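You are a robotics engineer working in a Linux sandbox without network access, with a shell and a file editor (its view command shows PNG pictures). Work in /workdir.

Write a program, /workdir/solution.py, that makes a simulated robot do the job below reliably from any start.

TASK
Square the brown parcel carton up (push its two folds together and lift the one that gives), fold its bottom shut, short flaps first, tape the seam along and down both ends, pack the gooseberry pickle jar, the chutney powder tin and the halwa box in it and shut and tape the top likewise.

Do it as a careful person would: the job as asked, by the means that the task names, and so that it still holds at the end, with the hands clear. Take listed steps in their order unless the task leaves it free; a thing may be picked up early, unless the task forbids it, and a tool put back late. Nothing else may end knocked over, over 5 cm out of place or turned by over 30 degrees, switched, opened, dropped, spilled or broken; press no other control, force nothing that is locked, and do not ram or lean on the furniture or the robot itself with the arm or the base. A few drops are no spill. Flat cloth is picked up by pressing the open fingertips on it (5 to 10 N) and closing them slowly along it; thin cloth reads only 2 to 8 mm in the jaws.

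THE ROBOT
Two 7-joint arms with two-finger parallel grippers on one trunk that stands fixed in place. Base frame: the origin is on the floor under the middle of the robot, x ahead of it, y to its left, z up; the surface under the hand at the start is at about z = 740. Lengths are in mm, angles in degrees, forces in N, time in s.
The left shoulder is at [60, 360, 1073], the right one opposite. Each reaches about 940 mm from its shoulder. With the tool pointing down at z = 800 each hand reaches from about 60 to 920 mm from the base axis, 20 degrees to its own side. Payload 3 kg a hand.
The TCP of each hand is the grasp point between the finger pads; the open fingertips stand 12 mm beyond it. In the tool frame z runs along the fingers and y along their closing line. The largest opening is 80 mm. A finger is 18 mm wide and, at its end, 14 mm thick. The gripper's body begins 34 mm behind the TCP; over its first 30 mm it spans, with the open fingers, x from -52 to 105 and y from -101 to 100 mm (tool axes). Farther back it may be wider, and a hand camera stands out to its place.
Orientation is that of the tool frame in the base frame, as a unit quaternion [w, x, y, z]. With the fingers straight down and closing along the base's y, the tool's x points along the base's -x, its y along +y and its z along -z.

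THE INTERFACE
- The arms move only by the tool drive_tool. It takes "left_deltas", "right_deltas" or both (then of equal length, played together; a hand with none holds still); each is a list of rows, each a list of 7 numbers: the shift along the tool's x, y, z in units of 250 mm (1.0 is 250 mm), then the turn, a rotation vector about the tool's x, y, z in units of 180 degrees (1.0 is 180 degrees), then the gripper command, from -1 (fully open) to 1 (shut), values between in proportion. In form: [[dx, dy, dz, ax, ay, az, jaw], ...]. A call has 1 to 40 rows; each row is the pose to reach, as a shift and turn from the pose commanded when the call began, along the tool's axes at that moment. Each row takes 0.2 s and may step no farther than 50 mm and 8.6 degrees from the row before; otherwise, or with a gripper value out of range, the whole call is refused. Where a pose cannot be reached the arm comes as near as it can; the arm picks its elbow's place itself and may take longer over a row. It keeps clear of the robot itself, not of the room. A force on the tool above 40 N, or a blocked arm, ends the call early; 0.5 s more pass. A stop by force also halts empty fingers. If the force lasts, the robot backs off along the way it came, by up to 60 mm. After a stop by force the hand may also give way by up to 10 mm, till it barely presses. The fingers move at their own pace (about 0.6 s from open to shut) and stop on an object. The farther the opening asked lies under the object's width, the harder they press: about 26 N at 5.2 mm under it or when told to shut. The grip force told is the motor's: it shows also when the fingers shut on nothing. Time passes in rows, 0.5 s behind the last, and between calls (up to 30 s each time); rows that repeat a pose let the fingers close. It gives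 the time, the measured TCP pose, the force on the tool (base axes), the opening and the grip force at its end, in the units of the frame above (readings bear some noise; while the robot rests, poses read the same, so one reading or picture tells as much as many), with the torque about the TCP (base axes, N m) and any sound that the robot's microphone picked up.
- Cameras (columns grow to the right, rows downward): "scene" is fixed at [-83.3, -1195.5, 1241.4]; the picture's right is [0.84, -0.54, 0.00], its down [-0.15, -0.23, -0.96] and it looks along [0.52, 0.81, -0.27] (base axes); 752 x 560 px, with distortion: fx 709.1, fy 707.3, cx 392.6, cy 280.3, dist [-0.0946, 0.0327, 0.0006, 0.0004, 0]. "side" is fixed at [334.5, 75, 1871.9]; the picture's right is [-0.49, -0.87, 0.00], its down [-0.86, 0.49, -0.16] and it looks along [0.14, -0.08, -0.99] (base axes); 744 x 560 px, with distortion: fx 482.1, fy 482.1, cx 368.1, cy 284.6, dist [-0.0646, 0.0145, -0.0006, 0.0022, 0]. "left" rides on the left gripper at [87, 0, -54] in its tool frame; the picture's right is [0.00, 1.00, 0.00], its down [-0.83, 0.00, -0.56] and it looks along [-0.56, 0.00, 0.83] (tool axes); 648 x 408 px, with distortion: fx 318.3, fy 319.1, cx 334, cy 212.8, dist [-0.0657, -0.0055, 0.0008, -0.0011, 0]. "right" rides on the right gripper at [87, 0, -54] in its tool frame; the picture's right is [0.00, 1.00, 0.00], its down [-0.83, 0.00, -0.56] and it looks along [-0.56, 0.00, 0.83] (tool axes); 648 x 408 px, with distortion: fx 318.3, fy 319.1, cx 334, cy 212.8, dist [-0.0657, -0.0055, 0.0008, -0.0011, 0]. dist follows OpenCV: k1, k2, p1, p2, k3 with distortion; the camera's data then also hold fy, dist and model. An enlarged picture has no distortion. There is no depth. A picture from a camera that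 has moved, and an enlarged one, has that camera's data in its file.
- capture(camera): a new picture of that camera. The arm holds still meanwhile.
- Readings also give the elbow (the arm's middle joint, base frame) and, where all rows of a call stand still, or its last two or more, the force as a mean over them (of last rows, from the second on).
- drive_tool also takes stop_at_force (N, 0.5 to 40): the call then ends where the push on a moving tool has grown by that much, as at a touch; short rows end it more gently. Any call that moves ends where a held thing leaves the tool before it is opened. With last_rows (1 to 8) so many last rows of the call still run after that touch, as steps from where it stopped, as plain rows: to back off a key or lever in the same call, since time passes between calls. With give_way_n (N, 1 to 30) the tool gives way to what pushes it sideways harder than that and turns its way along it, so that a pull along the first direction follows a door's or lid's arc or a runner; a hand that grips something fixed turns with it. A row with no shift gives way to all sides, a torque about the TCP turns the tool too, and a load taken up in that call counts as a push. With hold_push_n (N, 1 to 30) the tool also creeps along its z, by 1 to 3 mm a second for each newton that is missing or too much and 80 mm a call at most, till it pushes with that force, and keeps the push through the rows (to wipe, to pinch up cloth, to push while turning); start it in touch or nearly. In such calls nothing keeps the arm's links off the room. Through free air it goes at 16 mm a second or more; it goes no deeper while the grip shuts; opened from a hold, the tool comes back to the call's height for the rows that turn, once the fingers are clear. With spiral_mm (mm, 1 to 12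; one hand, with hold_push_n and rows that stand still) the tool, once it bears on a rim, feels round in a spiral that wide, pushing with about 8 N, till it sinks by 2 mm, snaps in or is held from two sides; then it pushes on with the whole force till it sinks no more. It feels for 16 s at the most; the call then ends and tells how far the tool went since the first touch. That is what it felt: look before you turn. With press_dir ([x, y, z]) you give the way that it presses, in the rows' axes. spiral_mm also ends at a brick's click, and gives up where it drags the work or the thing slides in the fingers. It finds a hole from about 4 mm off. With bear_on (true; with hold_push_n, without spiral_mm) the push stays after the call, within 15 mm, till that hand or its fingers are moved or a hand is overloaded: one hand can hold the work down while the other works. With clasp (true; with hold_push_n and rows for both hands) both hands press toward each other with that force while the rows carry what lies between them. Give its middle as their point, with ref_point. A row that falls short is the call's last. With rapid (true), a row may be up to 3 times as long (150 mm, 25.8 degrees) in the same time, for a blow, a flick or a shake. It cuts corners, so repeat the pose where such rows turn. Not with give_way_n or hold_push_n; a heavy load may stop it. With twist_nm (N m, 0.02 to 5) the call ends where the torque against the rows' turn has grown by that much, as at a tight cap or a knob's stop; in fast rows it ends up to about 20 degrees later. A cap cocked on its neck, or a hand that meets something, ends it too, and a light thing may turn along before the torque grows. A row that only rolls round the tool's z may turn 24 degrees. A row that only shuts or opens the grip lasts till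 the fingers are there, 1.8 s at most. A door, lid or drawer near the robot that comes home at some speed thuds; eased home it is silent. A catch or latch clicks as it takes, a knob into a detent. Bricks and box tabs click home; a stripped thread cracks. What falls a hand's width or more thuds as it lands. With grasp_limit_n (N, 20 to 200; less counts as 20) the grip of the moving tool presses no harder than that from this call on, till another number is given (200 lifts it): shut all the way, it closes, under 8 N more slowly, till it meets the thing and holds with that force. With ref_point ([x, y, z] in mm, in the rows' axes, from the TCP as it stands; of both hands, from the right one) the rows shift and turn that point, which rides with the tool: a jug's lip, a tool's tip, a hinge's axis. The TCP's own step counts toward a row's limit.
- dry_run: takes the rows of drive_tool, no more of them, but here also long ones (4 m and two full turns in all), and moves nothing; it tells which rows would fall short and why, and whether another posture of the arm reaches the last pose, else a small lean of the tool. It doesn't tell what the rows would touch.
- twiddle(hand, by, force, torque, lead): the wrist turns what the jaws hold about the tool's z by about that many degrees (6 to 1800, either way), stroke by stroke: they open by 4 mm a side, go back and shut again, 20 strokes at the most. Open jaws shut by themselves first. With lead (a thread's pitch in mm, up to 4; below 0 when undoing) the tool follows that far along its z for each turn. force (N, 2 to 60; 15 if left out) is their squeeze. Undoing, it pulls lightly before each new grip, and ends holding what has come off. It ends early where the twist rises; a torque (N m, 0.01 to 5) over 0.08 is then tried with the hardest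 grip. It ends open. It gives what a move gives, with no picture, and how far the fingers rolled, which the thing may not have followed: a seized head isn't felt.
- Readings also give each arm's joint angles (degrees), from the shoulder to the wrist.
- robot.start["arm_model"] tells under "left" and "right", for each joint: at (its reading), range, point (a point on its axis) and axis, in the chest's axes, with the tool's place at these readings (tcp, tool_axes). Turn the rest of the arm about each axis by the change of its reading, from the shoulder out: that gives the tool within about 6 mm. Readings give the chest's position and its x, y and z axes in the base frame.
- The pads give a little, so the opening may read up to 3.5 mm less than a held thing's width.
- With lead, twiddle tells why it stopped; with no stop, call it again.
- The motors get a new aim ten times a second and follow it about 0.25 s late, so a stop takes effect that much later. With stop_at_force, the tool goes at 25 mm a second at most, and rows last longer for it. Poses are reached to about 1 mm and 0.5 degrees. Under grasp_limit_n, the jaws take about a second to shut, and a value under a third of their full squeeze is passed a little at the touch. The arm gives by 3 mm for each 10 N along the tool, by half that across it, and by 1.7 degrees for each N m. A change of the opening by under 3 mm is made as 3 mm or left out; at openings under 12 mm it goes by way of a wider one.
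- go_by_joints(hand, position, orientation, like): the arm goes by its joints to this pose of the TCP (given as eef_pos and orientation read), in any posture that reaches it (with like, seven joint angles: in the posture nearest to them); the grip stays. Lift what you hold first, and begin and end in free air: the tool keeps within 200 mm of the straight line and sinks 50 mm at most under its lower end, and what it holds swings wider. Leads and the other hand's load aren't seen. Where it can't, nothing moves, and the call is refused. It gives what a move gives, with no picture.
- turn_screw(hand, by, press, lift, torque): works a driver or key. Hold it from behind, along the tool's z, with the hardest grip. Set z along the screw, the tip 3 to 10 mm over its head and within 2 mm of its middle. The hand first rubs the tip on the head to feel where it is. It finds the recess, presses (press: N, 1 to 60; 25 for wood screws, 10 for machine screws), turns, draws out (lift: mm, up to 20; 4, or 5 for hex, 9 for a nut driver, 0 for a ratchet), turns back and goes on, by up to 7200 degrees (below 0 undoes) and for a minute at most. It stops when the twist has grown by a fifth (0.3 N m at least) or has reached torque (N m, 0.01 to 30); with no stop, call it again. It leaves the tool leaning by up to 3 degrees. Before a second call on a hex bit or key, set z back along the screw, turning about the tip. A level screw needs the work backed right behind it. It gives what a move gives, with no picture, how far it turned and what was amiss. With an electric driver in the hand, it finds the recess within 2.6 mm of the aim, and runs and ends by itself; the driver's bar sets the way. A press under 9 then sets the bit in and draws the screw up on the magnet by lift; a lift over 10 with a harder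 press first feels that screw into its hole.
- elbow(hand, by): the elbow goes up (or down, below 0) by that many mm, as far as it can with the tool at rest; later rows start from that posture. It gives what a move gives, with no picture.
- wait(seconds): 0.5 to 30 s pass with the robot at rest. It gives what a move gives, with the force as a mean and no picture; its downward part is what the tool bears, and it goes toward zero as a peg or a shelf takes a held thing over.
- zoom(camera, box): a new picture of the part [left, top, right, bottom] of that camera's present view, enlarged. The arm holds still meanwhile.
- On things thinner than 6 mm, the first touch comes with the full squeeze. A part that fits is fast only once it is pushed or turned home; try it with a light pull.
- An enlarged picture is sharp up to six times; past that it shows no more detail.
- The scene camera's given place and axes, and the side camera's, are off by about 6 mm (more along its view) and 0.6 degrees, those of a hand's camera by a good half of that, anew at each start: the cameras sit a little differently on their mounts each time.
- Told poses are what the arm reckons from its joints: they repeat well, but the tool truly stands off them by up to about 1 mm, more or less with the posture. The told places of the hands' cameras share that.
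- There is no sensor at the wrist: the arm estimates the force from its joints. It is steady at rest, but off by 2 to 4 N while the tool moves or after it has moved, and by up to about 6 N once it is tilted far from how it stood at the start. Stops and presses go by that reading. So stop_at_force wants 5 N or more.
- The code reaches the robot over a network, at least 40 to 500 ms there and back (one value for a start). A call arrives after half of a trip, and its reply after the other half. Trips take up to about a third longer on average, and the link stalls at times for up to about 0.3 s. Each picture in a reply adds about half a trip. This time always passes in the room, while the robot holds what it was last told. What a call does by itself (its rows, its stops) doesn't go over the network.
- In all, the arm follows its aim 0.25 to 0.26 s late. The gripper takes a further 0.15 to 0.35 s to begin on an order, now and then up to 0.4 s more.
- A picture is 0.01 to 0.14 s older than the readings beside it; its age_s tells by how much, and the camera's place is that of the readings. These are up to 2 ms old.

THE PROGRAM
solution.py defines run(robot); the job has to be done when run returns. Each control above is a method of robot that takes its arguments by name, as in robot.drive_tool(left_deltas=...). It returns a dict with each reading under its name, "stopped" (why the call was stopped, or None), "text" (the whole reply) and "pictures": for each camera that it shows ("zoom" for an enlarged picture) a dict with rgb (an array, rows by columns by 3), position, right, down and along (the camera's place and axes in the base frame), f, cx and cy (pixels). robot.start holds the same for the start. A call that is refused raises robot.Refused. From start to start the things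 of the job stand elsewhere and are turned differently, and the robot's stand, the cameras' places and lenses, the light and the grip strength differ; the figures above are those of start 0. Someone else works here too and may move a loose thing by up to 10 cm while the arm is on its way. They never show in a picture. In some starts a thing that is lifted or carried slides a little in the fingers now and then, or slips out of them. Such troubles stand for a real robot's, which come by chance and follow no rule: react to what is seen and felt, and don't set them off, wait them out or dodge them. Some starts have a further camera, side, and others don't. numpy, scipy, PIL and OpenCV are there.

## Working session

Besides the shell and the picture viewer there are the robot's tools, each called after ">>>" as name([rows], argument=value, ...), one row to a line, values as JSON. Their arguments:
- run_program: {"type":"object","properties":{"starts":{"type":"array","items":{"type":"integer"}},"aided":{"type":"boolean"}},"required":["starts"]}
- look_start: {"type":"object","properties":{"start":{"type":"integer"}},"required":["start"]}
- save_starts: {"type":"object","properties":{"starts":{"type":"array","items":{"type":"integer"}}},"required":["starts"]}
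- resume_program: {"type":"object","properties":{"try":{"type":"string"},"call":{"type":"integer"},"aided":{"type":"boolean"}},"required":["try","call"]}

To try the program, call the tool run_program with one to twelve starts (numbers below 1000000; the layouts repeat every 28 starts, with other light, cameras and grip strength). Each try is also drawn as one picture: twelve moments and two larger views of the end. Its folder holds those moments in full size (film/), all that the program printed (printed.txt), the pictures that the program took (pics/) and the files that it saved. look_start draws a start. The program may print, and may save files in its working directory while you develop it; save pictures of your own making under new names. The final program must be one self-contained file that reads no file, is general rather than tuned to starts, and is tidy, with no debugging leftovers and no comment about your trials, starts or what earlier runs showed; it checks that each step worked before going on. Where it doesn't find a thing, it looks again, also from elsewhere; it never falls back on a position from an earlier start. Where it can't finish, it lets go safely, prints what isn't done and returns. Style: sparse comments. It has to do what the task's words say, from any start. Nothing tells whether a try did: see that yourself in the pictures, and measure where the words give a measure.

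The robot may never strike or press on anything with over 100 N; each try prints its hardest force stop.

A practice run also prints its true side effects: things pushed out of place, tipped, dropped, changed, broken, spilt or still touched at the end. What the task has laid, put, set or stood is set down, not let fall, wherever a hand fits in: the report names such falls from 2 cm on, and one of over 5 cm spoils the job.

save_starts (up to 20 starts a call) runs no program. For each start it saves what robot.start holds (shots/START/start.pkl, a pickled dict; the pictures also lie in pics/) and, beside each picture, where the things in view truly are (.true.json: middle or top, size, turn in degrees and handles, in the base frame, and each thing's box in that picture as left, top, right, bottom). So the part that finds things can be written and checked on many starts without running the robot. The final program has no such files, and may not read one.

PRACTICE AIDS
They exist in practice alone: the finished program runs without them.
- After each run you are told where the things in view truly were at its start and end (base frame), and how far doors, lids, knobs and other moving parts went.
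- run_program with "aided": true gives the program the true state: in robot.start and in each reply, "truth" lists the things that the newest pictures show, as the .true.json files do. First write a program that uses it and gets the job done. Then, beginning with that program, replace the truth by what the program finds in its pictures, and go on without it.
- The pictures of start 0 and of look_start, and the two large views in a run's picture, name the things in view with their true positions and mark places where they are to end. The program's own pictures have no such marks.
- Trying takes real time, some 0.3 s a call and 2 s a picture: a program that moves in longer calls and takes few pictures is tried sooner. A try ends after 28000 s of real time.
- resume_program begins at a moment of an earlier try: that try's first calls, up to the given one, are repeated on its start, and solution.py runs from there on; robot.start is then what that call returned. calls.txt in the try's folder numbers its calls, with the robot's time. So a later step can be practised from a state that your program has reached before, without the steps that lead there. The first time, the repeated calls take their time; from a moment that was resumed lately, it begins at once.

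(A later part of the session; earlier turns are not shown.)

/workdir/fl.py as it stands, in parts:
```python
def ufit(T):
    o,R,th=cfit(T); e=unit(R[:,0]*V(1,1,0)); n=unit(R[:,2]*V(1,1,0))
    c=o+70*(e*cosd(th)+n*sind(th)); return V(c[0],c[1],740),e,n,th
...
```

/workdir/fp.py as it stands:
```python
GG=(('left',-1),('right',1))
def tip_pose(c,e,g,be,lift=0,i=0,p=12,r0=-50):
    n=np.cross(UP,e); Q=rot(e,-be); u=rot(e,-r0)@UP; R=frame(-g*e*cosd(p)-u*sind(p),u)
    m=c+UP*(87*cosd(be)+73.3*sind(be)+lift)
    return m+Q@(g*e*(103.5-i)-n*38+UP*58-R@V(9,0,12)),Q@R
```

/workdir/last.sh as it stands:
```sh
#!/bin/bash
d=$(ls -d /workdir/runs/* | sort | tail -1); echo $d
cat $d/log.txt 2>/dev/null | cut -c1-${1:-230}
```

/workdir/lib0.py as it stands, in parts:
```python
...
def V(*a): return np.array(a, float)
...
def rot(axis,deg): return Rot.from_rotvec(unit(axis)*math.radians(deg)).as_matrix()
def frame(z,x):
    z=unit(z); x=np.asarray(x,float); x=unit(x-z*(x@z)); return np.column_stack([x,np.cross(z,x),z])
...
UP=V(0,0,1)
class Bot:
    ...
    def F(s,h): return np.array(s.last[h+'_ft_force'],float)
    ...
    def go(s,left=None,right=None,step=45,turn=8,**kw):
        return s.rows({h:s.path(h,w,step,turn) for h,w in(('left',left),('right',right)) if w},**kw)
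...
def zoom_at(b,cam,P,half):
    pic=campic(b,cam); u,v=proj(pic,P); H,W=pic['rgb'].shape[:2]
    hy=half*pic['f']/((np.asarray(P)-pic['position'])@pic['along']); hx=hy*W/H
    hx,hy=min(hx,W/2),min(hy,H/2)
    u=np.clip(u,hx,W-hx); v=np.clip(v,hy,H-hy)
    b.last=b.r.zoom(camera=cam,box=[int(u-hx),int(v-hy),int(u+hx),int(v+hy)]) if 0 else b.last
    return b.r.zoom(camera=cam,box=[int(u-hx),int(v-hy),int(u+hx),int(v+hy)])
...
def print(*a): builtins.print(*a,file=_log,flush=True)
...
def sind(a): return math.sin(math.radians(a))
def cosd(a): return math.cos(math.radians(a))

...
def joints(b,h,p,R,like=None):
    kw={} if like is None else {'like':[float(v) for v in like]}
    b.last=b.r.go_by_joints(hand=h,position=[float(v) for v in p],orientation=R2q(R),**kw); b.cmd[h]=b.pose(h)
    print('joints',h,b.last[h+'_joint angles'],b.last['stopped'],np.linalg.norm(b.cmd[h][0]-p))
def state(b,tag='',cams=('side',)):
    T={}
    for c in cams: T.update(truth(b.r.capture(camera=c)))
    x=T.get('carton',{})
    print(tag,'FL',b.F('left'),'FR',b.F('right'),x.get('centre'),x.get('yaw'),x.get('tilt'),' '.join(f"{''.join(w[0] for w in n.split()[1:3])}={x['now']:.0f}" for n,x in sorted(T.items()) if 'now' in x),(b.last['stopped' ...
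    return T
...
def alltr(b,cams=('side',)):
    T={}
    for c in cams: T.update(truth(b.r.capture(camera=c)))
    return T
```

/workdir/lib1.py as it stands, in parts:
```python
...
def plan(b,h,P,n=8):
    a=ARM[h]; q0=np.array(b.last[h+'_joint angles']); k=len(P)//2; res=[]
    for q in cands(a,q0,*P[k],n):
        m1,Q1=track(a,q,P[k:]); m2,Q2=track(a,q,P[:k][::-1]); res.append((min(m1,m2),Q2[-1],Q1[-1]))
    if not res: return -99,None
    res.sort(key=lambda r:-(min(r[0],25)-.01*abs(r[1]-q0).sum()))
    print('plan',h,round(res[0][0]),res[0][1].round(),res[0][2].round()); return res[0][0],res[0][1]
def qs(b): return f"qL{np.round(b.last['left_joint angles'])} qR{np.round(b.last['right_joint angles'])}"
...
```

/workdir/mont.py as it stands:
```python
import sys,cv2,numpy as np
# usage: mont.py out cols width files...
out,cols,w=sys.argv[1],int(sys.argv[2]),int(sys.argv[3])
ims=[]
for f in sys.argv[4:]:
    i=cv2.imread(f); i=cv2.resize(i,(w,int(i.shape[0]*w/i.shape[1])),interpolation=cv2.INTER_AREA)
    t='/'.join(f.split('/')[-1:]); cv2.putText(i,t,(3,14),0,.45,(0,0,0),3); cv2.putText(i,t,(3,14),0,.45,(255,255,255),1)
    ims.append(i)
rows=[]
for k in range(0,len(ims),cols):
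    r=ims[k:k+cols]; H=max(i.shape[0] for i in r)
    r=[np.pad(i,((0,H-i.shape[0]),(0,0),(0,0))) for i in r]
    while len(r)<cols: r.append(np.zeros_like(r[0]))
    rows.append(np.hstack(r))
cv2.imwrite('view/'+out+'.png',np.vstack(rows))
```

>>> resume_program(try="052_start21", call=317)

```text
start 21: the program ran to its end; ended at 374 s after 12 calls; force stops 0; side effects: none; picture: runs/053_start21/film.png
truly, at the start (base frame, mm): brown parcel carton middle [490.0, -10.0, 742.0], turned -90.0 degrees; gooseberry pickle jar middle [606.0, 249.0, 782.0], turned 59.0 degrees; brown parcel carton inside top [445.0, -10.0, 813.0], turned -90.0 degrees; chutney powder tin middle [529.0, 295.0, 783.0], turned 59.0 degrees; halwa box middle [452.0, 341.0, 778.0], turned 59.0 degrees; brown parcel carton back wall middle [490.0, -150.0, 751.0], turned to 178.0 degrees (shut 90.0, open 0.0); brown parcel carton left wall middle [490.0, 20.0, 748.0], turned to 2.0 degrees (shut 90.0, open 0.0); brown parcel carton back bottom flap middle [404.0, -150.0, 751.0], turned to 0.0 degrees (shut 90.0, open 0.0); brown parcel carton right wall middle [490.0, -180.0, 744.0], turned to 2.0 degrees (shut 90.0, open 0.0); brown parcel carton front bottom flap middle [404.0, -10.0, 742.0], turned to 0.0 degrees (shut 90.0, open 0.0); brown parcel carton back top flap middle [576.0, -150.0, 751.0], turned to 0.0 degrees (shut 90.0, open 0.0); brown parcel carton left bottom flap middle [408.0, 20.0, 748.0], turned to 0.0 degrees (shut 90.0, open 0.0); brown parcel carton front top flap middle [576.0, -10.0, 742.0], turned to 0.0 degrees (shut 90.0, open 0.0); brown parcel carton right bottom flap middle [408.0, -180.0, 744.0], turned to -0.0 degrees (shut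 90.0, open 0.0); brown parcel carton left top flap middle [572.0, 20.0, 748.0], turned to 0.0 degrees (shut 90.0, open 0.0); food board middle [529.0, 295.0, 744.0], turned 59.0 degrees
truly, at the end (base frame, mm): brown parcel carton middle [555.0, -108.0, 792.0], turned -98.0 degrees; gooseberry pickle jar middle [606.0, 249.0, 782.0], turned 59.0 degrees; brown parcel carton inside top [484.0, -98.0, 748.0], turned -98.0 degrees; chutney powder tin middle [529.0, 295.0, 783.0], turned 59.0 degrees; halwa box middle [452.0, 341.0, 778.0], turned 59.0 degrees; brown parcel carton back top flap middle [413.0, -91.0, 879.0], turned to 0.9 degrees (shut 90.0, open 0.0); brown parcel carton front top flap middle [549.0, -107.0, 878.0], turned to 11.1 degrees (shut 90.0, open 0.0); brown parcel carton right top flap middle [470.0, -201.0, 875.0], turned to 0.0 degrees (shut 90.0, open 0.0); brown parcel carton left top flap middle [498.0, 1.0, 875.0], turned to 0.0 degrees (shut 90.0, open 0.0); brown parcel carton back wall middle [413.0, -91.0, 792.0], turned to 91.3 degrees (shut 90.0, open 0.0); brown parcel carton right wall middle [470.0, -201.0, 792.0], turned to 88.7 degrees (shut 90.0, open 0.0); brown parcel carton left wall middle [498.0, 1.0, 792.0], turned to 88.7 degrees (shut 90.0, open 0.0); brown parcel carton front bottom flap middle [520.0, -103.0, 742.0], turned to 90.3 degrees (shut 90.0, open 0.0); brown parcel carton back bottom flap middle [448.0, -96.0, 742.0], turned to 90.3 degrees (shut 90.0, open 0.0); brown parcel carton right bottom flap middle [474.0, -165.0, 746.0], turned to 89.9 degrees (shut 90.0, open 0.0); brown parcel carton left bottom flap middle [494.0, -34.0, 746.0], turned to 89.9 degrees (shut 90.0, open 0.0)
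truly, parts that move: brown parcel carton back wall turns from 90 (shut) to 0 (open) degrees: 178 at the start, 91.3 to 178 on the way, 91.3 at the end; brown parcel carton left wall turns from 90 (shut) to 0 (open) degrees: 2 at the start, 2 to 88.7 on the way, 88.7 at the end; brown parcel carton back bottom flap turns from 90 (shut) to 0 (open) degrees: 0 at the start, 0 to 90.3 on the way, 90.3 at the end; brown parcel carton right wall turns from 90 (shut) to 0 (open) degrees: 2 at the start, 2 to 88.7 on the way, 88.7 at the end; brown parcel carton front bottom flap turns from 90 (shut) to 0 (open) degrees: 0 at the start, 0 to 90.3 on the way, 90.3 at the end; brown parcel carton back top flap turns from 90 (shut) to 0 (open) degrees: 0 at the start, 0 to 0.9 on the way, 0.9 at the end; brown parcel carton left bottom flap turns from 90 (shut) to 0 (open) degrees: 0 at the start, 0 to 89.9 on the way, 89.9 at the end; brown parcel carton front top flap turns from 90 (shut) to 0 (open) degrees: 0 at the start, 0 to 11.1 on the way, 11.1 at the end
```

```bash
cd /workdir && ./last.sh 420
```

```text
/workdir/runs/053_start21
{'stopped': None, 'text': 'every row is in reach', 'every row is in reach': '', 'pictures': {}}
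12 0 every row is in reach
12 35 left hand would fall short: row 4, 5 (row 4: the arm would meet the other arm; short by 9.0 mm and 0.0 degrees; another posture of the arm reaches the last pose)
12 -35 right hand would fall short: row 6 (row 6: the arm would meet the other arm; short by 5.0 mm and 0.0 degrees; another posture of the arm reaches the last pose)
20 0 every row is in reach
20 35 every row is in reach
20 -35 every row is in reach
28 0 every row is in reach
28 35 every row is in reach
28 -35 every row is in reach
35 0 every row is in reach
35 35 every row is in reach
35 -35 every row is in reach
```

```bash
cd /workdir && cat > pk.py <<'E'
NG=(('left',-1),('right',1))
def spread_pose(c,n,g,be,dn=0,dz=0,zh=103):
    lam=np.interp(be,[10,65],[24,6]); R=frame(-UP*cosd(lam)-g*n*sind(lam),g*n); a=max(lam,be)
    k,r=(9,14) if be<90+lam else (-9,30)
    return c+g*n*(71.7+70*sind(be)-r*sind(a)-1.8*cosd(be)+dn)+UP*(zh+70*cosd(be)-r*cosd(a)+1.8*sind(be)+dz)-R@V(k,0,12),R
def spread(b,c,e,n,top=118):
    P=lambda g,be,dn=0,dz=0:spread_pose(c,n,g,be,dn,dz)
    for h,g in NG:
        W=[P(g,0,40,90),P(g,0,-18,20),P(g,60),P(g,top)]; m,q=plan(b,h,W); joints(b,h,*W[0],q)
    b.go(**{h:[(*P(g,0,-18,35),50),P(g,0,-18,15),P(g,0,-8,0)] for h,g in NG},step=15); state(b,'in'); print(qs(b))
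    if b.last['stopped']: return
    for K in((0,10,20,30),(40,50,60),(70,80,90),(100,110),(top,),(100,80,60,45)):
        b.go(**{h:[P(g,k) for k in K] for h,g in NG},step=8); T=state(b,K[-1]); 
        if b.last['stopped']: return
    b.go(**{h:[P(g,45,0,120)] for h,g in NG}); T=state(b,'off'); print(ufit(T)); return T
E
cat > exp3.py <<'E'
def run(robot):
    b=Bot(robot); c,e,n,th=ufit(alltr(b)); n=np.cross(UP,e); print(c,e,n,th)
    spread(b,c,e,n)
E
cat lib0.py kin.py lib1.py cl.py fl.py gun.py fp.py pk.py exp3.py > solution.py
```

```text
(no output)
```

>>> resume_program(try="052_start21", call=317, aided=true)

```text
start 21: the program ran to its end; ended at 391 s after 19 calls; force stops 0; side effects: none; picture: runs/054_start21/film.png
truly, at the start (base frame, mm): brown parcel carton middle [490.0, -10.0, 742.0], turned -90.0 degrees; gooseberry pickle jar middle [606.0, 249.0, 782.0], turned 59.0 degrees; brown parcel carton inside top [445.0, -10.0, 813.0], turned -90.0 degrees; chutney powder tin middle [529.0, 295.0, 783.0], turned 59.0 degrees; halwa box middle [452.0, 341.0, 778.0], turned 59.0 degrees; brown parcel carton back wall middle [490.0, -150.0, 751.0], turned to 178.0 degrees (shut 90.0, open 0.0); brown parcel carton left wall middle [490.0, 20.0, 748.0], turned to 2.0 degrees (shut 90.0, open 0.0); brown parcel carton back bottom flap middle [404.0, -150.0, 751.0], turned to 0.0 degrees (shut 90.0, open 0.0); brown parcel carton right wall middle [490.0, -180.0, 744.0], turned to 2.0 degrees (shut 90.0, open 0.0); brown parcel carton front bottom flap middle [404.0, -10.0, 742.0], turned to 0.0 degrees (shut 90.0, open 0.0); brown parcel carton back top flap middle [576.0, -150.0, 751.0], turned to 0.0 degrees (shut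 90.0, open 0.0); brown parcel carton left bottom flap middle [408.0, 20.0, 748.0], turned to 0.0 degrees (shut 90.0, open 0.0); brown parcel carton front top flap middle [576.0, -10.0, 742.0], turned to 0.0 degrees (shut 90.0, open 0.0); brown parcel carton right bottom flap middle [408.0, -180.0, 744.0], turned to -0.0 degrees (shut 90.0, open 0.0); brown parcel carton left top flap middle [572.0, 20.0, 748.0], turned to 0.0 degrees (shut 90.0, open 0.0); food board middle [529.0, 295.0, 744.0], turned 59.0 degrees
truly, at the end (base frame, mm): brown parcel carton middle [554.0, -108.0, 792.0], turned -98.0 degrees; gooseberry pickle jar middle [606.0, 249.0, 782.0], turned 59.0 degrees; brown parcel carton inside top [483.0, -98.0, 748.0], turned -98.0 degrees; chutney powder tin middle [529.0, 295.0, 783.0], turned 59.0 degrees; halwa box middle [452.0, 341.0, 778.0], turned 59.0 degrees; brown parcel carton front top flap middle [584.0, -112.0, 862.0], turned to -57.7 degrees (shut 90.0, open 0.0); brown parcel carton back top flap middle [381.0, -87.0, 861.0], turned to -59.3 degrees (shut 90.0, open 0.0); brown parcel carton left top flap middle [496.0, 1.0, 875.0], turned to 0.0 degrees (shut 90.0, open 0.0); brown parcel carton right top flap middle [469.0, -200.0, 875.0], turned to 0.0 degrees (shut 90.0, open 0.0); brown parcel carton back wall middle [411.0, -91.0, 792.0], turned to 91.3 degrees (shut 90.0, open 0.0); brown parcel carton left wall middle [496.0, 1.0, 792.0], turned to 88.7 degrees (shut 90.0, open 0.0); brown parcel carton right wall middle [468.0, -200.0, 792.0], turned to 88.7 degrees (shut 90.0, open 0.0); brown parcel carton back bottom flap middle [446.0, -96.0, 742.0], turned to 90.2 degrees (shut 90.0, open 0.0); brown parcel carton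 front bottom flap middle [518.0, -103.0, 742.0], turned to 90.2 degrees (shut 90.0, open 0.0); brown parcel carton right bottom flap middle [473.0, -165.0, 746.0], turned to 89.9 degrees (shut 90.0, open 0.0); brown parcel carton left bottom flap middle [492.0, -34.0, 746.0], turned to 89.9 degrees (shut 90.0, open 0.0)
truly, parts that move: brown parcel carton back wall turns from 90 (shut) to 0 (open) degrees: 178 at the start, 91.3 to 178 on the way, 91.3 at the end; brown parcel carton left wall turns from 90 (shut) to 0 (open) degrees: 2 at the start, 2 to 88.7 on the way, 88.7 at the end; brown parcel carton back bottom flap turns from 90 (shut) to 0 (open) degrees: 0 at the start, 0 to 90.3 on the way, 90.2 at the end; brown parcel carton right wall turns from 90 (shut) to 0 (open) degrees: 2 at the start, 2 to 88.7 on the way, 88.7 at the end; brown parcel carton front bottom flap turns from 90 (shut) to 0 (open) degrees: 0 at the start, 0 to 90.3 on the way, 90.2 at the end; brown parcel carton back top flap turns from 90 (shut) to 0 (open) degrees: 0 at the start, -116.1 to 0.9 on the way, -59.3 at the end; brown parcel carton left bottom flap turns from 90 (shut) to 0 (open) degrees: 0 at the start, 0 to 89.9 on the way, 89.9 at the end; brown parcel carton front top flap turns from 90 (shut) to 0 (open) degrees: 0 at the start, -113.5 to 11.1 on the way, -57.7 at the end
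```

```bash
cd /workdir && ./last.sh 170
```

```text
/workdir/runs/054_start21
[484.1 -99.9 740. ] [-0.1 -1.  -0. ] [ 1.  -0.1  0. ] 88.7
plan left 42 [-34. -51.  88. 132.  50.  43.  17.] [-56. -50. 114. 127.  63.  44.   8.]
joints left [-34.4, -49.2, 88.6, 131.9, 49.0, 42.0, 17.3] None 0.5585028572771918
plan right 60 [ -14.   27.   42.   97.   -4.   82. -143.] [  -7.   34.   32.  113.  -21.   44. -135.]
joints right [-13.6, 27.1, 41.4, 97.2, -4.1, 81.9, -143.1] None 0.5746948088089822
in FL [0.1 0.1 0.2] FR [-0.8  1.1  0.4] [558.0, -109.0, 792.0] -98.0 89 bb=90 bt=1 bw=91 fb=90 ft=11 lb=90 lt=0 lw=89 rb=90 rt=0 rw=89 
qL[-53. -49. 108. 127.  57.  31.  12.] qR[ -14.   27.   41.  112.   -4.   67. -143.]
30 FL [ 4.8 -0.2  2. ] FR [-3.5  2.3  3.5] [554.0, -107.0, 792.0] -98.0 90 bb=90 bt=-27 bw=91 fb=90 ft=-29 lb=90 lt=0 lw=89 rb=90 rt=0 rw=89 
60 FL [ 4.1 -3.   3.7] FR [-0.8  2.6  4.5] [554.0, -107.0, 792.0] -98.0 90 bb=90 bt=-57 bw=91 fb=90 ft=-59 lb=90 lt=0 lw=89 rb=90 rt=0 rw=89 
90 FL [-1.4  2.5  6.1] FR [2.1 0.4 5. ] [554.0, -107.0, 792.0] -98.0 90 bb=90 bt=-88 bw=91 fb=90 ft=-88 lb=90 lt=0 lw=89 rb=90 rt=0 rw=89 
110 FL [ 2.4 -2.4  5.9] FR [-1.3  0.4  7.3] [554.0, -107.0, 792.0] -98.0 90 bb=90 bt=-108 bw=91 fb=90 ft=-106 lb=90 lt=0 lw=89 rb=90 rt=0 rw=89 
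118 FL [ 1.  -0.3  6.8] FR [-0.2  0.   5.9] [554.0, -107.0, 792.0] -98.0 90 bb=90 bt=-116 bw=91 fb=90 ft=-114 lb=90 lt=0 lw=89 rb=90 rt=0 rw=89 
45 FL [0.1 0.7 0.7] FR [ 0.4  0.6 -1. ] [554.0, -108.0, 792.0] -98.0 90 bb=90 bt=-59 bw=91 fb=90 ft=-58 lb=90 lt=0 lw=89 rb=90 rt=0 rw=89 
off FL [1.3 0.7 0.7] FR [ 0.2  0.  -0.7] [554.0, -108.0, 792.0] -98.0 90 bb=90 bt=-59 bw=91 fb=90 ft=-58 lb=90 lt=0 lw=89 rb=90 rt=0 rw=89 
(array([482.5, -99.6, 740. ]), array([-0.1, -1. , -0. ]), array([-1. ,  0.1,  0. ]), 88.7)
```

```bash
cd /workdir && tail -1 runs/054_start21/calls.txt; cat > exp3.py <<'E'
def run(robot):
    b=Bot(robot); T=alltr(b); c,e,n,th=ufit(T); n=np.cross(UP,e); print(c,e,n,th)
    b.go(right=[(V(560,-420,1100),)])
    for nm,h,up,s0,n0,cam in(('halwa box',60,5,53,0,1),('chutney powder tin',70,2,-63,-23,-1),('gooseberry pickle jar',68,2,-21,23,1)):
        x=T[nm]; p=V(*x['centre'])+UP*(h/2+up); Rp=frame(-UP,e*cam); R=Rp
        if 'box' in nm:
            u=rot(UP,x['yaw']+90)@V(1,0,0) if 0 else rot(UP,x['yaw'])@V(1,0,0); R=frame(-UP,u*np.sign(u@Rp[:,0]))
        pl=c+e*s0+n*n0+UP*max(76,5.5+h+up)
        m,q=plan(b,'left',[(p+UP*220,R),(p,R),(pl+UP*200,Rp),(pl,Rp)]); joints(b,'left',p+UP*220,R,q)
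        b.go(left=[(p+UP*30,R,60 if 'box' in nm else 74)]); b.go(left=[(p,R)],step=10); b.go(left=[(p,R,0)],grasp_limit_n=20); w=b.last['left_grip_width']
        b.go(left=[(p+UP*20,R)],step=10); b.go(left=[(p+UP*190,R)],step=30); b.last=b.r.wait(seconds=.5); print(nm,w,b.F('left'),b.last['left_grip_width'])
        b.go(left=[(pl+UP*180,Rp),(pl+UP*50,Rp)],step=35); state(b,'above')
        for z in(25,12,5,0):
            b.go(left=[(pl+UP*z,Rp)],step=6); state(b,z)
            if b.last['stopped']: return
        zoom_at(b,'scene',c+UP*130,170)
        b.go(left=[(None,None,w+12)]*2); b.go(left=[(pl+UP*60,Rp)],step=15); b.go(left=[(pl+UP*180,Rp)])
        T2=state(b,'left',('side','left')); c,e,n,th=ufit(T2); n=np.cross(UP,e); d=V(*T2[nm]['centre'])-c; print(c,e,d@e,d@n,d[2],T2[nm]['tilt'])
E
cat lib0.py kin.py lib1.py cl.py fl.py gun.py fp.py pk.py exp3.py > solution.py
```

```text
336 391.1 s capture
```

>>> resume_program(try="054_start21", call=336, aided=true)

```text
start 21: the program ran to its end; ended at 475 s after 72 calls; force stops 0; side effects: none; picture: runs/055_start21/film.png
truly, at the start (base frame, mm): brown parcel carton middle [490.0, -10.0, 742.0], turned -90.0 degrees; gooseberry pickle jar middle [606.0, 249.0, 782.0], turned 59.0 degrees; brown parcel carton inside top [445.0, -10.0, 813.0], turned -90.0 degrees; chutney powder tin middle [529.0, 295.0, 783.0], turned 59.0 degrees; halwa box middle [452.0, 341.0, 778.0], turned 59.0 degrees; brown parcel carton back wall middle [490.0, -150.0, 751.0], turned to 178.0 degrees (shut 90.0, open 0.0); brown parcel carton left wall middle [490.0, 20.0, 748.0], turned to 2.0 degrees (shut 90.0, open 0.0); brown parcel carton back bottom flap middle [404.0, -150.0, 751.0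], turned to 0.0 degrees (shut 90.0, open 0.0); brown parcel carton right wall middle [490.0, -180.0, 744.0], turned to 2.0 degrees (shut 90.0, open 0.0); brown parcel carton front bottom flap middle [404.0, -10.0, 742.0], turned to 0.0 degrees (shut 90.0, open 0.0); brown parcel carton back top flap middle [576.0, -150.0, 751.0], turned to 0.0 degrees (shut 90.0, open 0.0); brown parcel carton left bottom flap middle [408.0, 20.0, 748.0], turned to 0.0 degrees (shut 90.0, open 0.0); brown parcel carton front top flap middle [576.0, -10.0, 742.0], turned to 0.0 degrees (shut 90.0, open 0.0); brown parcel carton right bottom flap middle [408.0, -180.0, 744.0], turned to -0.0 degrees (shut 90.0, open 0.0); brown parcel carton left top flap middle [572.0, 20.0, 748.0], turned to 0.0 degrees (shut 90.0, open 0.0); food board middle [529.0, 295.0, 744.0], turned 59.0 degrees
truly, at the end (base frame, mm): brown parcel carton middle [557.0, -106.0, 792.0], turned -99.0 degrees; gooseberry pickle jar middle [509.0, -83.0, 780.0], turned 55.0 degrees; brown parcel carton inside top [486.0, -95.0, 748.0], turned -99.0 degrees; chutney powder tin middle [474.0, -30.0, 782.0], turned 61.0 degrees; halwa box middle [478.0, -155.0, 777.0], turned 84.0 degrees; brown parcel carton left top flap middle [501.0, 4.0, 875.0], turned to 0.8 degrees (shut 90.0, open 0.0); brown parcel carton front top flap middle [587.0, -111.0, 862.0], turned to -57.7 degrees (shut 90.0, open 0.0); brown parcel carton right top flap middle [470.0, -198.0, 875.0], turned to -0.4 degrees (shut 90.0, open 0.0); brown parcel carton back top flap middle [384.0, -83.0, 861.0], turned to -59.1 degrees (shut 90.0, open 0.0); brown parcel carton left wall middle [501.0, 4.0, 792.0], turned to 88.7 degrees (shut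 90.0, open 0.0); brown parcel carton back wall middle [414.0, -87.0, 792.0], turned to 91.3 degrees (shut 90.0, open 0.0); brown parcel carton right wall middle [470.0, -197.0, 792.0], turned to 88.7 degrees (shut 90.0, open 0.0); brown parcel carton left bottom flap middle [496.0, -31.0, 746.0], turned to 89.8 degrees (shut 90.0, open 0.0); brown parcel carton front bottom flap middle [522.0, -101.0, 742.0], turned to 90.1 degrees (shut 90.0, open 0.0); brown parcel carton back bottom flap middle [450.0, -93.0, 742.0], turned to 90.1 degrees (shut 90.0, open 0.0); brown parcel carton right bottom flap middle [475.0, -162.0, 746.0], turned to 89.8 degrees (shut 90.0, open 0.0)
truly, parts that move: brown parcel carton back wall turns from 90 (shut) to 0 (open) degrees: 178 at the start, 91.3 to 178 on the way, 91.3 at the end; brown parcel carton left wall turns from 90 (shut) to 0 (open) degrees: 2 at the start, 2 to 88.7 on the way, 88.7 at the end; brown parcel carton back bottom flap turns from 90 (shut) to 0 (open) degrees: 0 at the start, 0 to 90.3 on the way, 90.1 at the end; brown parcel carton right wall turns from 90 (shut) to 0 (open) degrees: 2 at the start, 2 to 88.7 on the way, 88.7 at the end; brown parcel carton front bottom flap turns from 90 (shut) to 0 (open) degrees: 0 at the start, 0 to 90.3 on the way, 90.1 at the end; brown parcel carton back top flap turns from 90 (shut) to 0 (open) degrees: 0 at the start, -116.1 to 0.9 on the way, -59.1 at the end; brown parcel carton left bottom flap turns from 90 (shut) to 0 (open) degrees: 0 at the start, 0 to 89.9 on the way, 89.8 at the end; brown parcel carton front top flap turns from 90 (shut) to 0 (open) degrees: 0 at the start, -113.5 to 11.1 on the way, -57.7 at the end
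```

```bash
cd /workdir && ./last.sh 150 | sed 's/bb=90//; s/fb=90//; s/lb=90//; s/rb=90//; s/[blr]w=[0-9]* //g'; d=$(ls -d runs/* | tail -1); python3 mont.py out 2 600 $(ls $d/pics/*zoom.png | tail -3) $(ls $d/pics/*left.png | tail -1)
```

```text
/workdir/runs/055_start21
[482.5 -99.6 740. ] [-0.1 -1.  -0. ] [ 1.  -0.1  0. ] 88.7
plan left 20 [-70. -61.  63. 145.  52.  79.  20.] [-73. -79. 105.  96.  80.  74.  96.]
joints left [-67.7, -56.8, 62.2, 145.9, 49.8, 76.3, 21.9] None 0.5
halwa box 39.1 [ 0.9  0.1 -2.9] 39.1
above FL [ 1.6 -1.5 -1. ] FR [ 0.8  1.  -1.5] [554.0, -108.0, 792.0] -98.0 90  bt=-59  ft=-58  lt=0  rt=0 
25 FL [ 0.3  0.9 -0.6] FR [ 1.   1.2 -1.4] [554.0, -108.0, 792.0] -98.0 90  bt=-59  ft=-58  lt=0  rt=0 
12 FL [-0.4  1.2  1.7] FR [ 0.9  1.1 -1.4] [554.0, -108.0, 792.0] -98.0 90  bt=-59  ft=-58  lt=0  rt=0 
5 FL [-1.3 -0.6 10.8] FR [ 0.9  1.  -1.4] [554.0, -108.0, 792.0] -98.0 90  bt=-59  ft=-58  lt=0  rt=0 
0 FL [-2.5 -1.8 17.2] FR [ 0.8  0.8 -1.4] [554.0, -108.0, 792.0] -98.0 90  bt=-59  ft=-58  lt=0  rt=0 
SHORT t: 416.8
left_eef_pos: [476.2, -154.2, 827.7]
left_orientation: [-0.014, -0.655, 0.755, -0.017]
left_ft_force: [1.4, -0.7, -1.3]
left_mean force: [1.21, -0.43, -1.67]
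left_torque: [0.08, 0.16, 0.1]
left_grip_width: 50.9
left_grasp_force: 0.1
left_joint angles: [-73.5, -75.1, 106.3, 97.3, 79.3, 71.8, 94.5]
left_elbow: [46.9, 38.9, 1132.1]
right_eef_pos: [559.7, -420.3, 1099.4]
right_orientation: [-
SHORT t: 418.2
left_eef_pos: [474.6, -152.0, 864.4]
left_orientation: [0.016, -0.659, 0.752, 0.017]
left_ft_force: [-0.2, -0.9, -0.4]
left_torque: [0.02, -0.14, 0.09]
left_grip_width: 50.9
left_grasp_force: 0.0
left_joint angles: [-73.1, -74.2, 102.8, 95.0, 72.2, 77.1, 98.6]
left_elbow: [47.0, 40.9, 1142.0]
right_eef_pos: [559.7, -420.3, 1099.5]
right_orientation: [-0.008, 0.992, -0.067, -0.11]
right_ft
left FL [-0.5 -0.1 -1.4] FR [ 0.6  0.9 -1. ] [554.0, -108.0, 792.0] -98.0 90  bt=-59  ft=-58  lt=0  rt=-0 
[482.6 -99.3 740. ] [-0.1 -1.  -0. ] 59.03254759053225 1.3749990623486557 37.0 0
plan left 38 [ -72.  -40.   72.  133.   41.   68. -121.] [-72. -59. 113. 118.  70.  58. -95.]
joints left [-68.9, -35.0, 70.3, 133.3, 36.5, 65.0, -117.6] None 0.6782329983125134
chutney powder tin 54.0 [ 0.7  1.3 -1. ] 54.0
above FL [ 1.2  0.2 -0.9] FR [-1.9  1.1 -0.3] [554.0, -108.0, 792.0] -98.0 90  bt=-59  ft=-58  lt=0  rt=-0 
25 FL [-0.7 -0.1 -2.2] FR [-1.8  1.  -0.5] [554.0, -108.0, 792.0] -98.0 90  bt=-59  ft=-58  lt=0  rt=-0 
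12 FL [0.1 1.4 1.3] FR [-2.   1.  -0.4] [554.0, -108.0, 792.0] -98.0 90  bt=-65  ft=-58  lt=0  rt=-0 
5 FL [ 2.  -0.8  4.2] FR [-1.8  1.3 -0.5] [554.0, -108.0, 792.0] -98.0 90  bt=-69  ft=-58  lt=0  rt=-0 
0 FL [ 0.3 -0.5 16.3] FR [-1.8  1.1 -0.3] [554.0, -108.0, 792.0] -98.0 90  bt=-70  ft=-58  lt=0  rt=-0 
left FL [-0.4  0.   0.1] FR [-1.7  1.5 -1.3] [550.0, -105.0, 792.0] -97.0 90  bt=-59  ft=-58  lt=1  rt=-0 
[478.9 -98.  740. ] [-0.1 -1.  -0. ] -63.951810806115574 -20.655967948197432 42.0 0
plan left 23 [-92. -58.  83. 115.  58.  83.  57.] [-75. -76. 106. 104.  79.  72.  88.]
joints left [-91.7, -55.6, 83.8, 114.7, 56.1, 81.3, 57.8] None 0.44721359549998335
gooseberry pickle jar 50.5 [-0.4 -1.4 -1.8] 50.5
above FL [-0.4  0.6 -1.9] FR [ 0.5  1.6 -1.3] [550.0, -105.0, 792.0] -97.0 90  bt=-59  ft=-58  lt=1  rt=-0 
25 FL [-2.1 -0.5 -2.4] FR [ 0.5  1.3 -1.3] [550.0, -105.0, 792.0] -97.0 90  bt=-59  ft=-58  lt=1  rt=-0 
12 FL [0.1 0.1 0.9] FR [ 0.5  1.3 -1.5] [550.0, -105.0, 792.0] -97.0 90  bt=-59  ft=-67  lt=1  rt=-0 
5 FL [-2.9  0.9  5.5] FR [ 0.2  1.2 -1.6] [550.0, -105.0, 792.0] -97.0 90  bt=-59  ft=-71  lt=1  rt=-0 
0 FL [-1.1  0.5  6.4] FR [ 0.2  1.2 -1.4] [552.0, -105.0, 792.0] -97.0 89  bt=-59  ft=-75  lt=1  rt=-0 
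left FL [ 0.3 -0.1 -1.7] FR [ 0.1  0.7 -1.2] [557.0, -106.0, 792.0] -99.0 90  bt=-59  ft=-58  lt=1  rt=-0 
[485.7 -96.6 740. ] [-0.2 -1.  -0. ] -17.024386371162727 21.00122258271592 40.0 6
```

View /workdir/view/out.png

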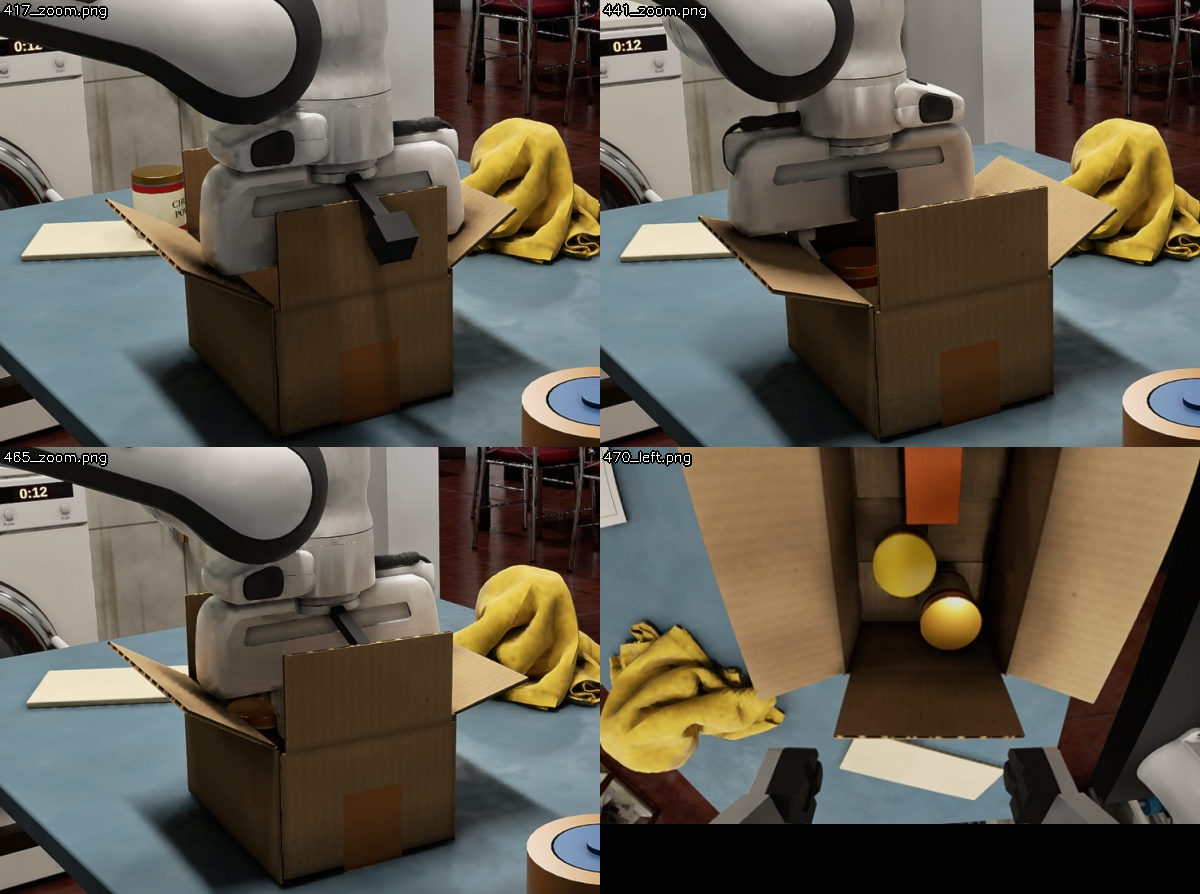

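```bash
cd /workdir && for r in 029 033 034 038 041; do echo "## $r"; sed -n '/^def run/,$p' runs/${r}_start21/solution.py; done; echo; cut -c1-150 runs/033_start21/log.txt | sed 's/[blr]w=[0-9]* //g; s/[bflr]t=-*[0-9]* //g'
```

```text
## 029
def run(robot):
    b=Bot(robot); c,e,n,th=ufit(alltr(b)); G={'left':-1,'right':1}; p=37; zh=168
    def P(g,s,z):
        inw=-g*e; R=frame(inw*cosd(p)-UP*sind(p),UP)
        return c+g*e*(101.7-s)+UP*(zh+z)-R@V(-9,0,12),R
    for W in((17,30),(-5,45),(17,20),(18,10),(18,3),(18,-3),(18,10),(18,25),(-5,45)):
        b.go(**{h:[(*P(g,*W),0)] for h,g in G.items()},step=5); state(b,W)
        if b.last['stopped']: break
    b.go(**{h:[(b.cmd[h][0]+UP*80+g*e*150,)] for h,g in G.items()}); state(b,'rest')
    zoom_at(b,'side',c+UP*200,150)
## 033
def run(robot):
    b=Bot(robot); c,e,n,th=ufit(alltr(b)); zh=168; print(c,e,n)
    b.go(right=[(b.cmd['right'][0]+V(60,-150,30),)],left=[(b.cmd['left'][0]+UP*80,None,80)])
    R=frame(-UP,-n); P=lambda s,z:(c-n*28+e*s+UP*(zh+z+12),R)
    reach(b,'left',[P(0,85),P(0,-30)],100); state(b,'reach')
    b.go(left=[(*P(0,85),80)]); b.go(left=[P(0,30)],step=15); state(b,'30'); b.go(left=[P(0,-12)],step=15); state(b,'hold')
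    r=fold_long(b,'right',c,n,-1,42,-1)
    if not r: return
    b.go(left=[P(0,190)]); state(b,'left up')
    r2=fold_long(b,'left',c,n,1,50,-1)
    if not r2: return
    b.go(right=[r[0](30,50),r[0](-60,120)],left=[r2[0](30,50),r2[0](-60,120)],step=15); state(b,'rest')
    zoom_at(b,'side',c+UP*200,150)
## 034
def run(robot):
    b=Bot(robot); c,e,n,th=ufit(alltr(b)); print(c,e,n,th)
    b.go(right=[(b.cmd['right'][0]+V(30,-80,120),)],left=[(b.cmd['left'][0]+V(-30,80,120),)])
    joints(b,'right',V(500,-400,1120),DOWN,[0,20,0,110,0,60,0])
    fetch_gun(b)
    R=frame(-UP,e); P=lambda s,z:(c+e*s+UP*(174+z+12),R)
    reach(b,'left',[P(70,85),P(70,-5)],110); state(b,'reach')
    b.go(left=[(*P(70,65),44)]); b.go(left=[P(70,20)],step=10); state(b,'20'); b.go(left=[P(70,3)],step=5); state(b,'3'); b.go(left=[P(70,-2)],step=3); state(b,'hold')
    M=toolM(17.2); G=lambda s,z,ps:gunpose(c+e*s+UP*(174+z),e,ps,M)
    way=[G(-170,60,0),G(-135,-55,0),G(-115,-55,0),G(-115,0,0),G(-100,12,10),G(0,12,20),G(100,12,30),G(115,0,45),G(115,-55,45)]
    m,q=plan(b,'right',way); joints(b,'right',*way[0],q); gstate(b,'start'); state(b,'start')
    b.go(right=[G(-160,-55,0),G(-125,-55,0)],step=20); gstate(b,'near'); state(b,'near')
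    zoom_at(b,'scene',c+UP*200,200)
## 038
def run(robot):
    b=Bot(robot); c,e,n,th=ufit(alltr(b)); print(c,e,n,th)
    M=toolM(18); G=lambda s,z,ps,y=0:gunpose(c+e*s+n*y+UP*(174+z),e,ps,M)
    def arc(s0,a0,a1,r,p0,p1,k=6): return [G(s0+r*sind(a),r*cosd(a),p) for a,p in zip(np.linspace(a0,a1,k),np.linspace(p0,p1,k))]
    R=frame(-UP*cosd(12)+e*sind(12),e); P=lambda s,z,y=0:(c+e*s+n*y+UP*(174+z+2)-R@V(0,0,12),R)
    b.go(right=[G(95,10,45)],step=10,turn=5); gstate(b,'top'); state(b,'top')
    b.go(left=[P(-70,25,-130),P(-70,15)],step=20); b.go(left=[P(-70,-3)],step=5); state(b,'hold');print(qs(b)); gstate(b,'hold')
    b.go(right=arc(100,0,90,10,45,60),step=6,turn=4); gstate(b,'corner'); state(b,'corner'); print(qs(b))
    zoom_at(b,'scene',c+UP*170+e*100,90)
    b.go(right=[G(110,-30,60)],step=6); gstate(b,'down'); state(b,'down')
    b.go(right=[G(110,-60,60)],step=6); gstate(b,'down'); state(b,'down'); print(qs(b))
    zoom_at(b,'scene',c+UP*150+e*100,90)
## 041
def run(robot):
    b=Bot(robot); c,e,n,th=ufit(alltr(b)); print(c,e,n,th)
    M=toolM(18); G=lambda s,z,ps,y=0:gunpose(c+e*s+n*y+UP*(174+z),e,ps,M)
    def st(tag):
        F=b.F('right'); L=b.F('left'); print(tag,'R',V(F@e,F@n,F[2]),'L',V(L@e,L@n,L[2]),'T',round(V(*b.last['right_torque'])@n,2),b.last['right_grip_width'],[l for l in b.last['text'].split('\n') if 'heard' in l],b.last['stopped'])
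    b.go(left=[(b.cmd['left'][0]-UP*3,)])
    b.go(right=[G(118,-4,70),G(118,-6,80),G(118,-8,90),G(118,-10,98)],step=16); st('118'); print(qs(b))
    for s in(116,114,113,112):
        b.go(right=[G(s,-10,98)],step=6); st(s)
    state(b)
    for z in(-20,-30,-40,-50,-60):
        b.go(right=[G(112,z,98)],step=6); st(z)
    state(b)
    b.go(right=[G(125,-60,98)],step=6); st('off')
    b.go(right=[G(150,-60,90)],step=6); st('off')
    b.go(left=[(b.cmd['left'][0]+UP*30,),(b.cmd['left'][0]+UP*30-n*180,)]); state(b,'left off')
    b.go(left=[look_pose(c-n*230+e*170+UP*260,c+e*110+UP*150,UP)])
    zoom_at(b,'left',c+UP*140+e*110,90)

[ 478.9 -104.6  740. ] [-0.5 -0.9 -0. ] [ 0.9 -0.5 -0. ]
plan left 56 [-20.  30.  82. 102. -31.  75.  42.] [ -7.  43.  61. 113. -48.  54.  52.]
joints left [-19.0, 27.5, 79.6, 102.5, -28.3, 74.1, 40.6] None 0.666795362463741
reach FL [ 0.4 -0.7 -0.8] FR [-3.8  2.4 -1.3] [415.0, -72.0, 861.0] -117.0 90 bb=-1 fb=-1 lb=50 rb=52 
30 FL [ 1.2 -0.3  2.7] FR [-3.4  2.7 -1. ] [421.0, -64.0, 861.0] -118.0 90 bb=-1 fb=-1 lb=66 rb=63 
hold FL [-1.3 -2.1  9.8] FR [-2.8  1.6 -1.4] [424.0, -59.0, 861.0] -119.0 90 bb=-1 fb=-1 lb=100 rb=106 
plan right 49 [  30.   39.  -38.   63.   46.  128. -149.] [  48.   32.  -38.  105.   44.   96. -160.]
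joints right [27.1, 37.8, -32.0, 63.5, 42.6, 126.1, -147.5] None 0.5963481005604099
qL[ -8.  39.  62. 114. -43.  54.  49.] qR[  30.   40.  -33.   74.   42.  116. -154.]
[-1.4 74.3] FL [-1.   2.2  7.3] FR [ 0.6  0.3 -1.4] [424.0, -59.0, 861.0] -119.0 90 bb=-1 fb=-1 lb=101 rb=108 
[13.7 68.2] FL [-1.6  2.7  7. ] FR [1.1 0.7 9.4] [423.0, -59.0, 861.0] -119.0 90 bb=10 fb=-1 lb=101 rb=108 
[29.1 58.4] FL [-2.2  2.9  6.9] FR [ 1.2 -0.8  7.2] [423.0, -59.0, 861.0] -119.0 90 bb=27 fb=-1 lb=101 rb=108 
[42.  41.7] FL [-2.6  2.5  6.2] FR [ 1.9 -0.7 11.6] [423.0, -59.0, 861.0] -119.0 90 bb=44 fb=-1 lb=101 rb=108 
[38.  21.7] FL [-2.3  1.   3.3] FR [-0.5  1.1  7.9] [430.0, -62.0, 861.0] -119.0 90 bb=69 fb=-1 lb=101 rb=109 
[34.   2.7] FL [-1.9  1.8  4. ] FR [-1.6  0.8 10.5] [430.0, -63.0, 861.0] -119.0 90 bb=91 fb=-1 lb=101 rb=109 
SHORT t: 166.8
left_eef_pos: [452.6, -90.8, 935.3]
left_orientation: [0.001, 0.235, 0.972, 0.001]
left_ft_force: [0.2, 1.3, -1.4]
left_torque: [-0.14, -0.03, -0.01]
left_grip_width: 80.2
left_grasp_force: 0.1
left_joint angles: [-9.2, 36.7, 64.1, 113.5, -40.5, 55.9, 47.8]
left_elbow: [287.2, 321.9, 1305.0]
left hand out of reach, approached as far as the arm can: row 1 (row 1: the arm would meet the oth
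left up FL [ 0.2  1.3 -1.4] FR [-1.2  1.2 11.9] [428.0, -61.0, 861.0] -119.0 90 bb=90 fb=-1 lb=90 rb=90 short l
plan left 24 [-48.  61. 123. 145. -88.  75.  84.] [ -29.   62.   84.  134. -117.   61.   93.]
joints left [-48.9, 59.6, 123.4, 145.1, -87.1, 74.2, 83.9] None 0.5887966549242677
qL[-47.  58. 111. 150. -98.  68.  92.] qR[  44.   30.  -33.  105.   42.   95. -159.]
[-0.8 73.7] FL [-4.1  3.   0.7] FR [ 3.1  0.  14.4] [404.0, -47.0, 861.0] -123.0 90 bb=64 fb=15 lb=88 rb=88 
[13.7 68.3] FL [-5.   2.1  0.6] FR [ 4.4 -0.3 13.5] [404.0, -47.0, 861.0] -123.0 90 bb=64 fb=27 lb=88 rb=88 
[28.6 58.9] FL [-5.3  1.6  3.4] FR [ 4.4 -0.7 13.9] [405.0, -46.0, 861.0] -123.0 90 bb=64 fb=41 lb=87 rb=88 
[42.9 40.8] FL [-5.1  0.2  4.7] FR [ 3.2  0.3 14.4] [405.0, -45.0, 861.0] -123.0 90 bb=64 fb=60 lb=88 rb=88 
[38.9 20.8] FL [ 2.  -1.3  6.2] FR [ 0.4  1.1 15.8] [403.0, -44.0, 861.0] -123.0 90 bb=64 fb=76 lb=89 rb=88 
[34.9  1.8] FL [ 4.3 -2.3 13.4] FR [-0.5  1.4 15.2] [402.0, -44.0, 861.0] -123.0 90 bb=64 fb=90 lb=90 rb=90 
rest FL [ 1.  -1.3 -0.6] FR [ 0.1  2.1 -1.8] [408.0, -49.0, 861.0] -122.0 90 bb=48 fb=44 lb=88 rb=88 
```

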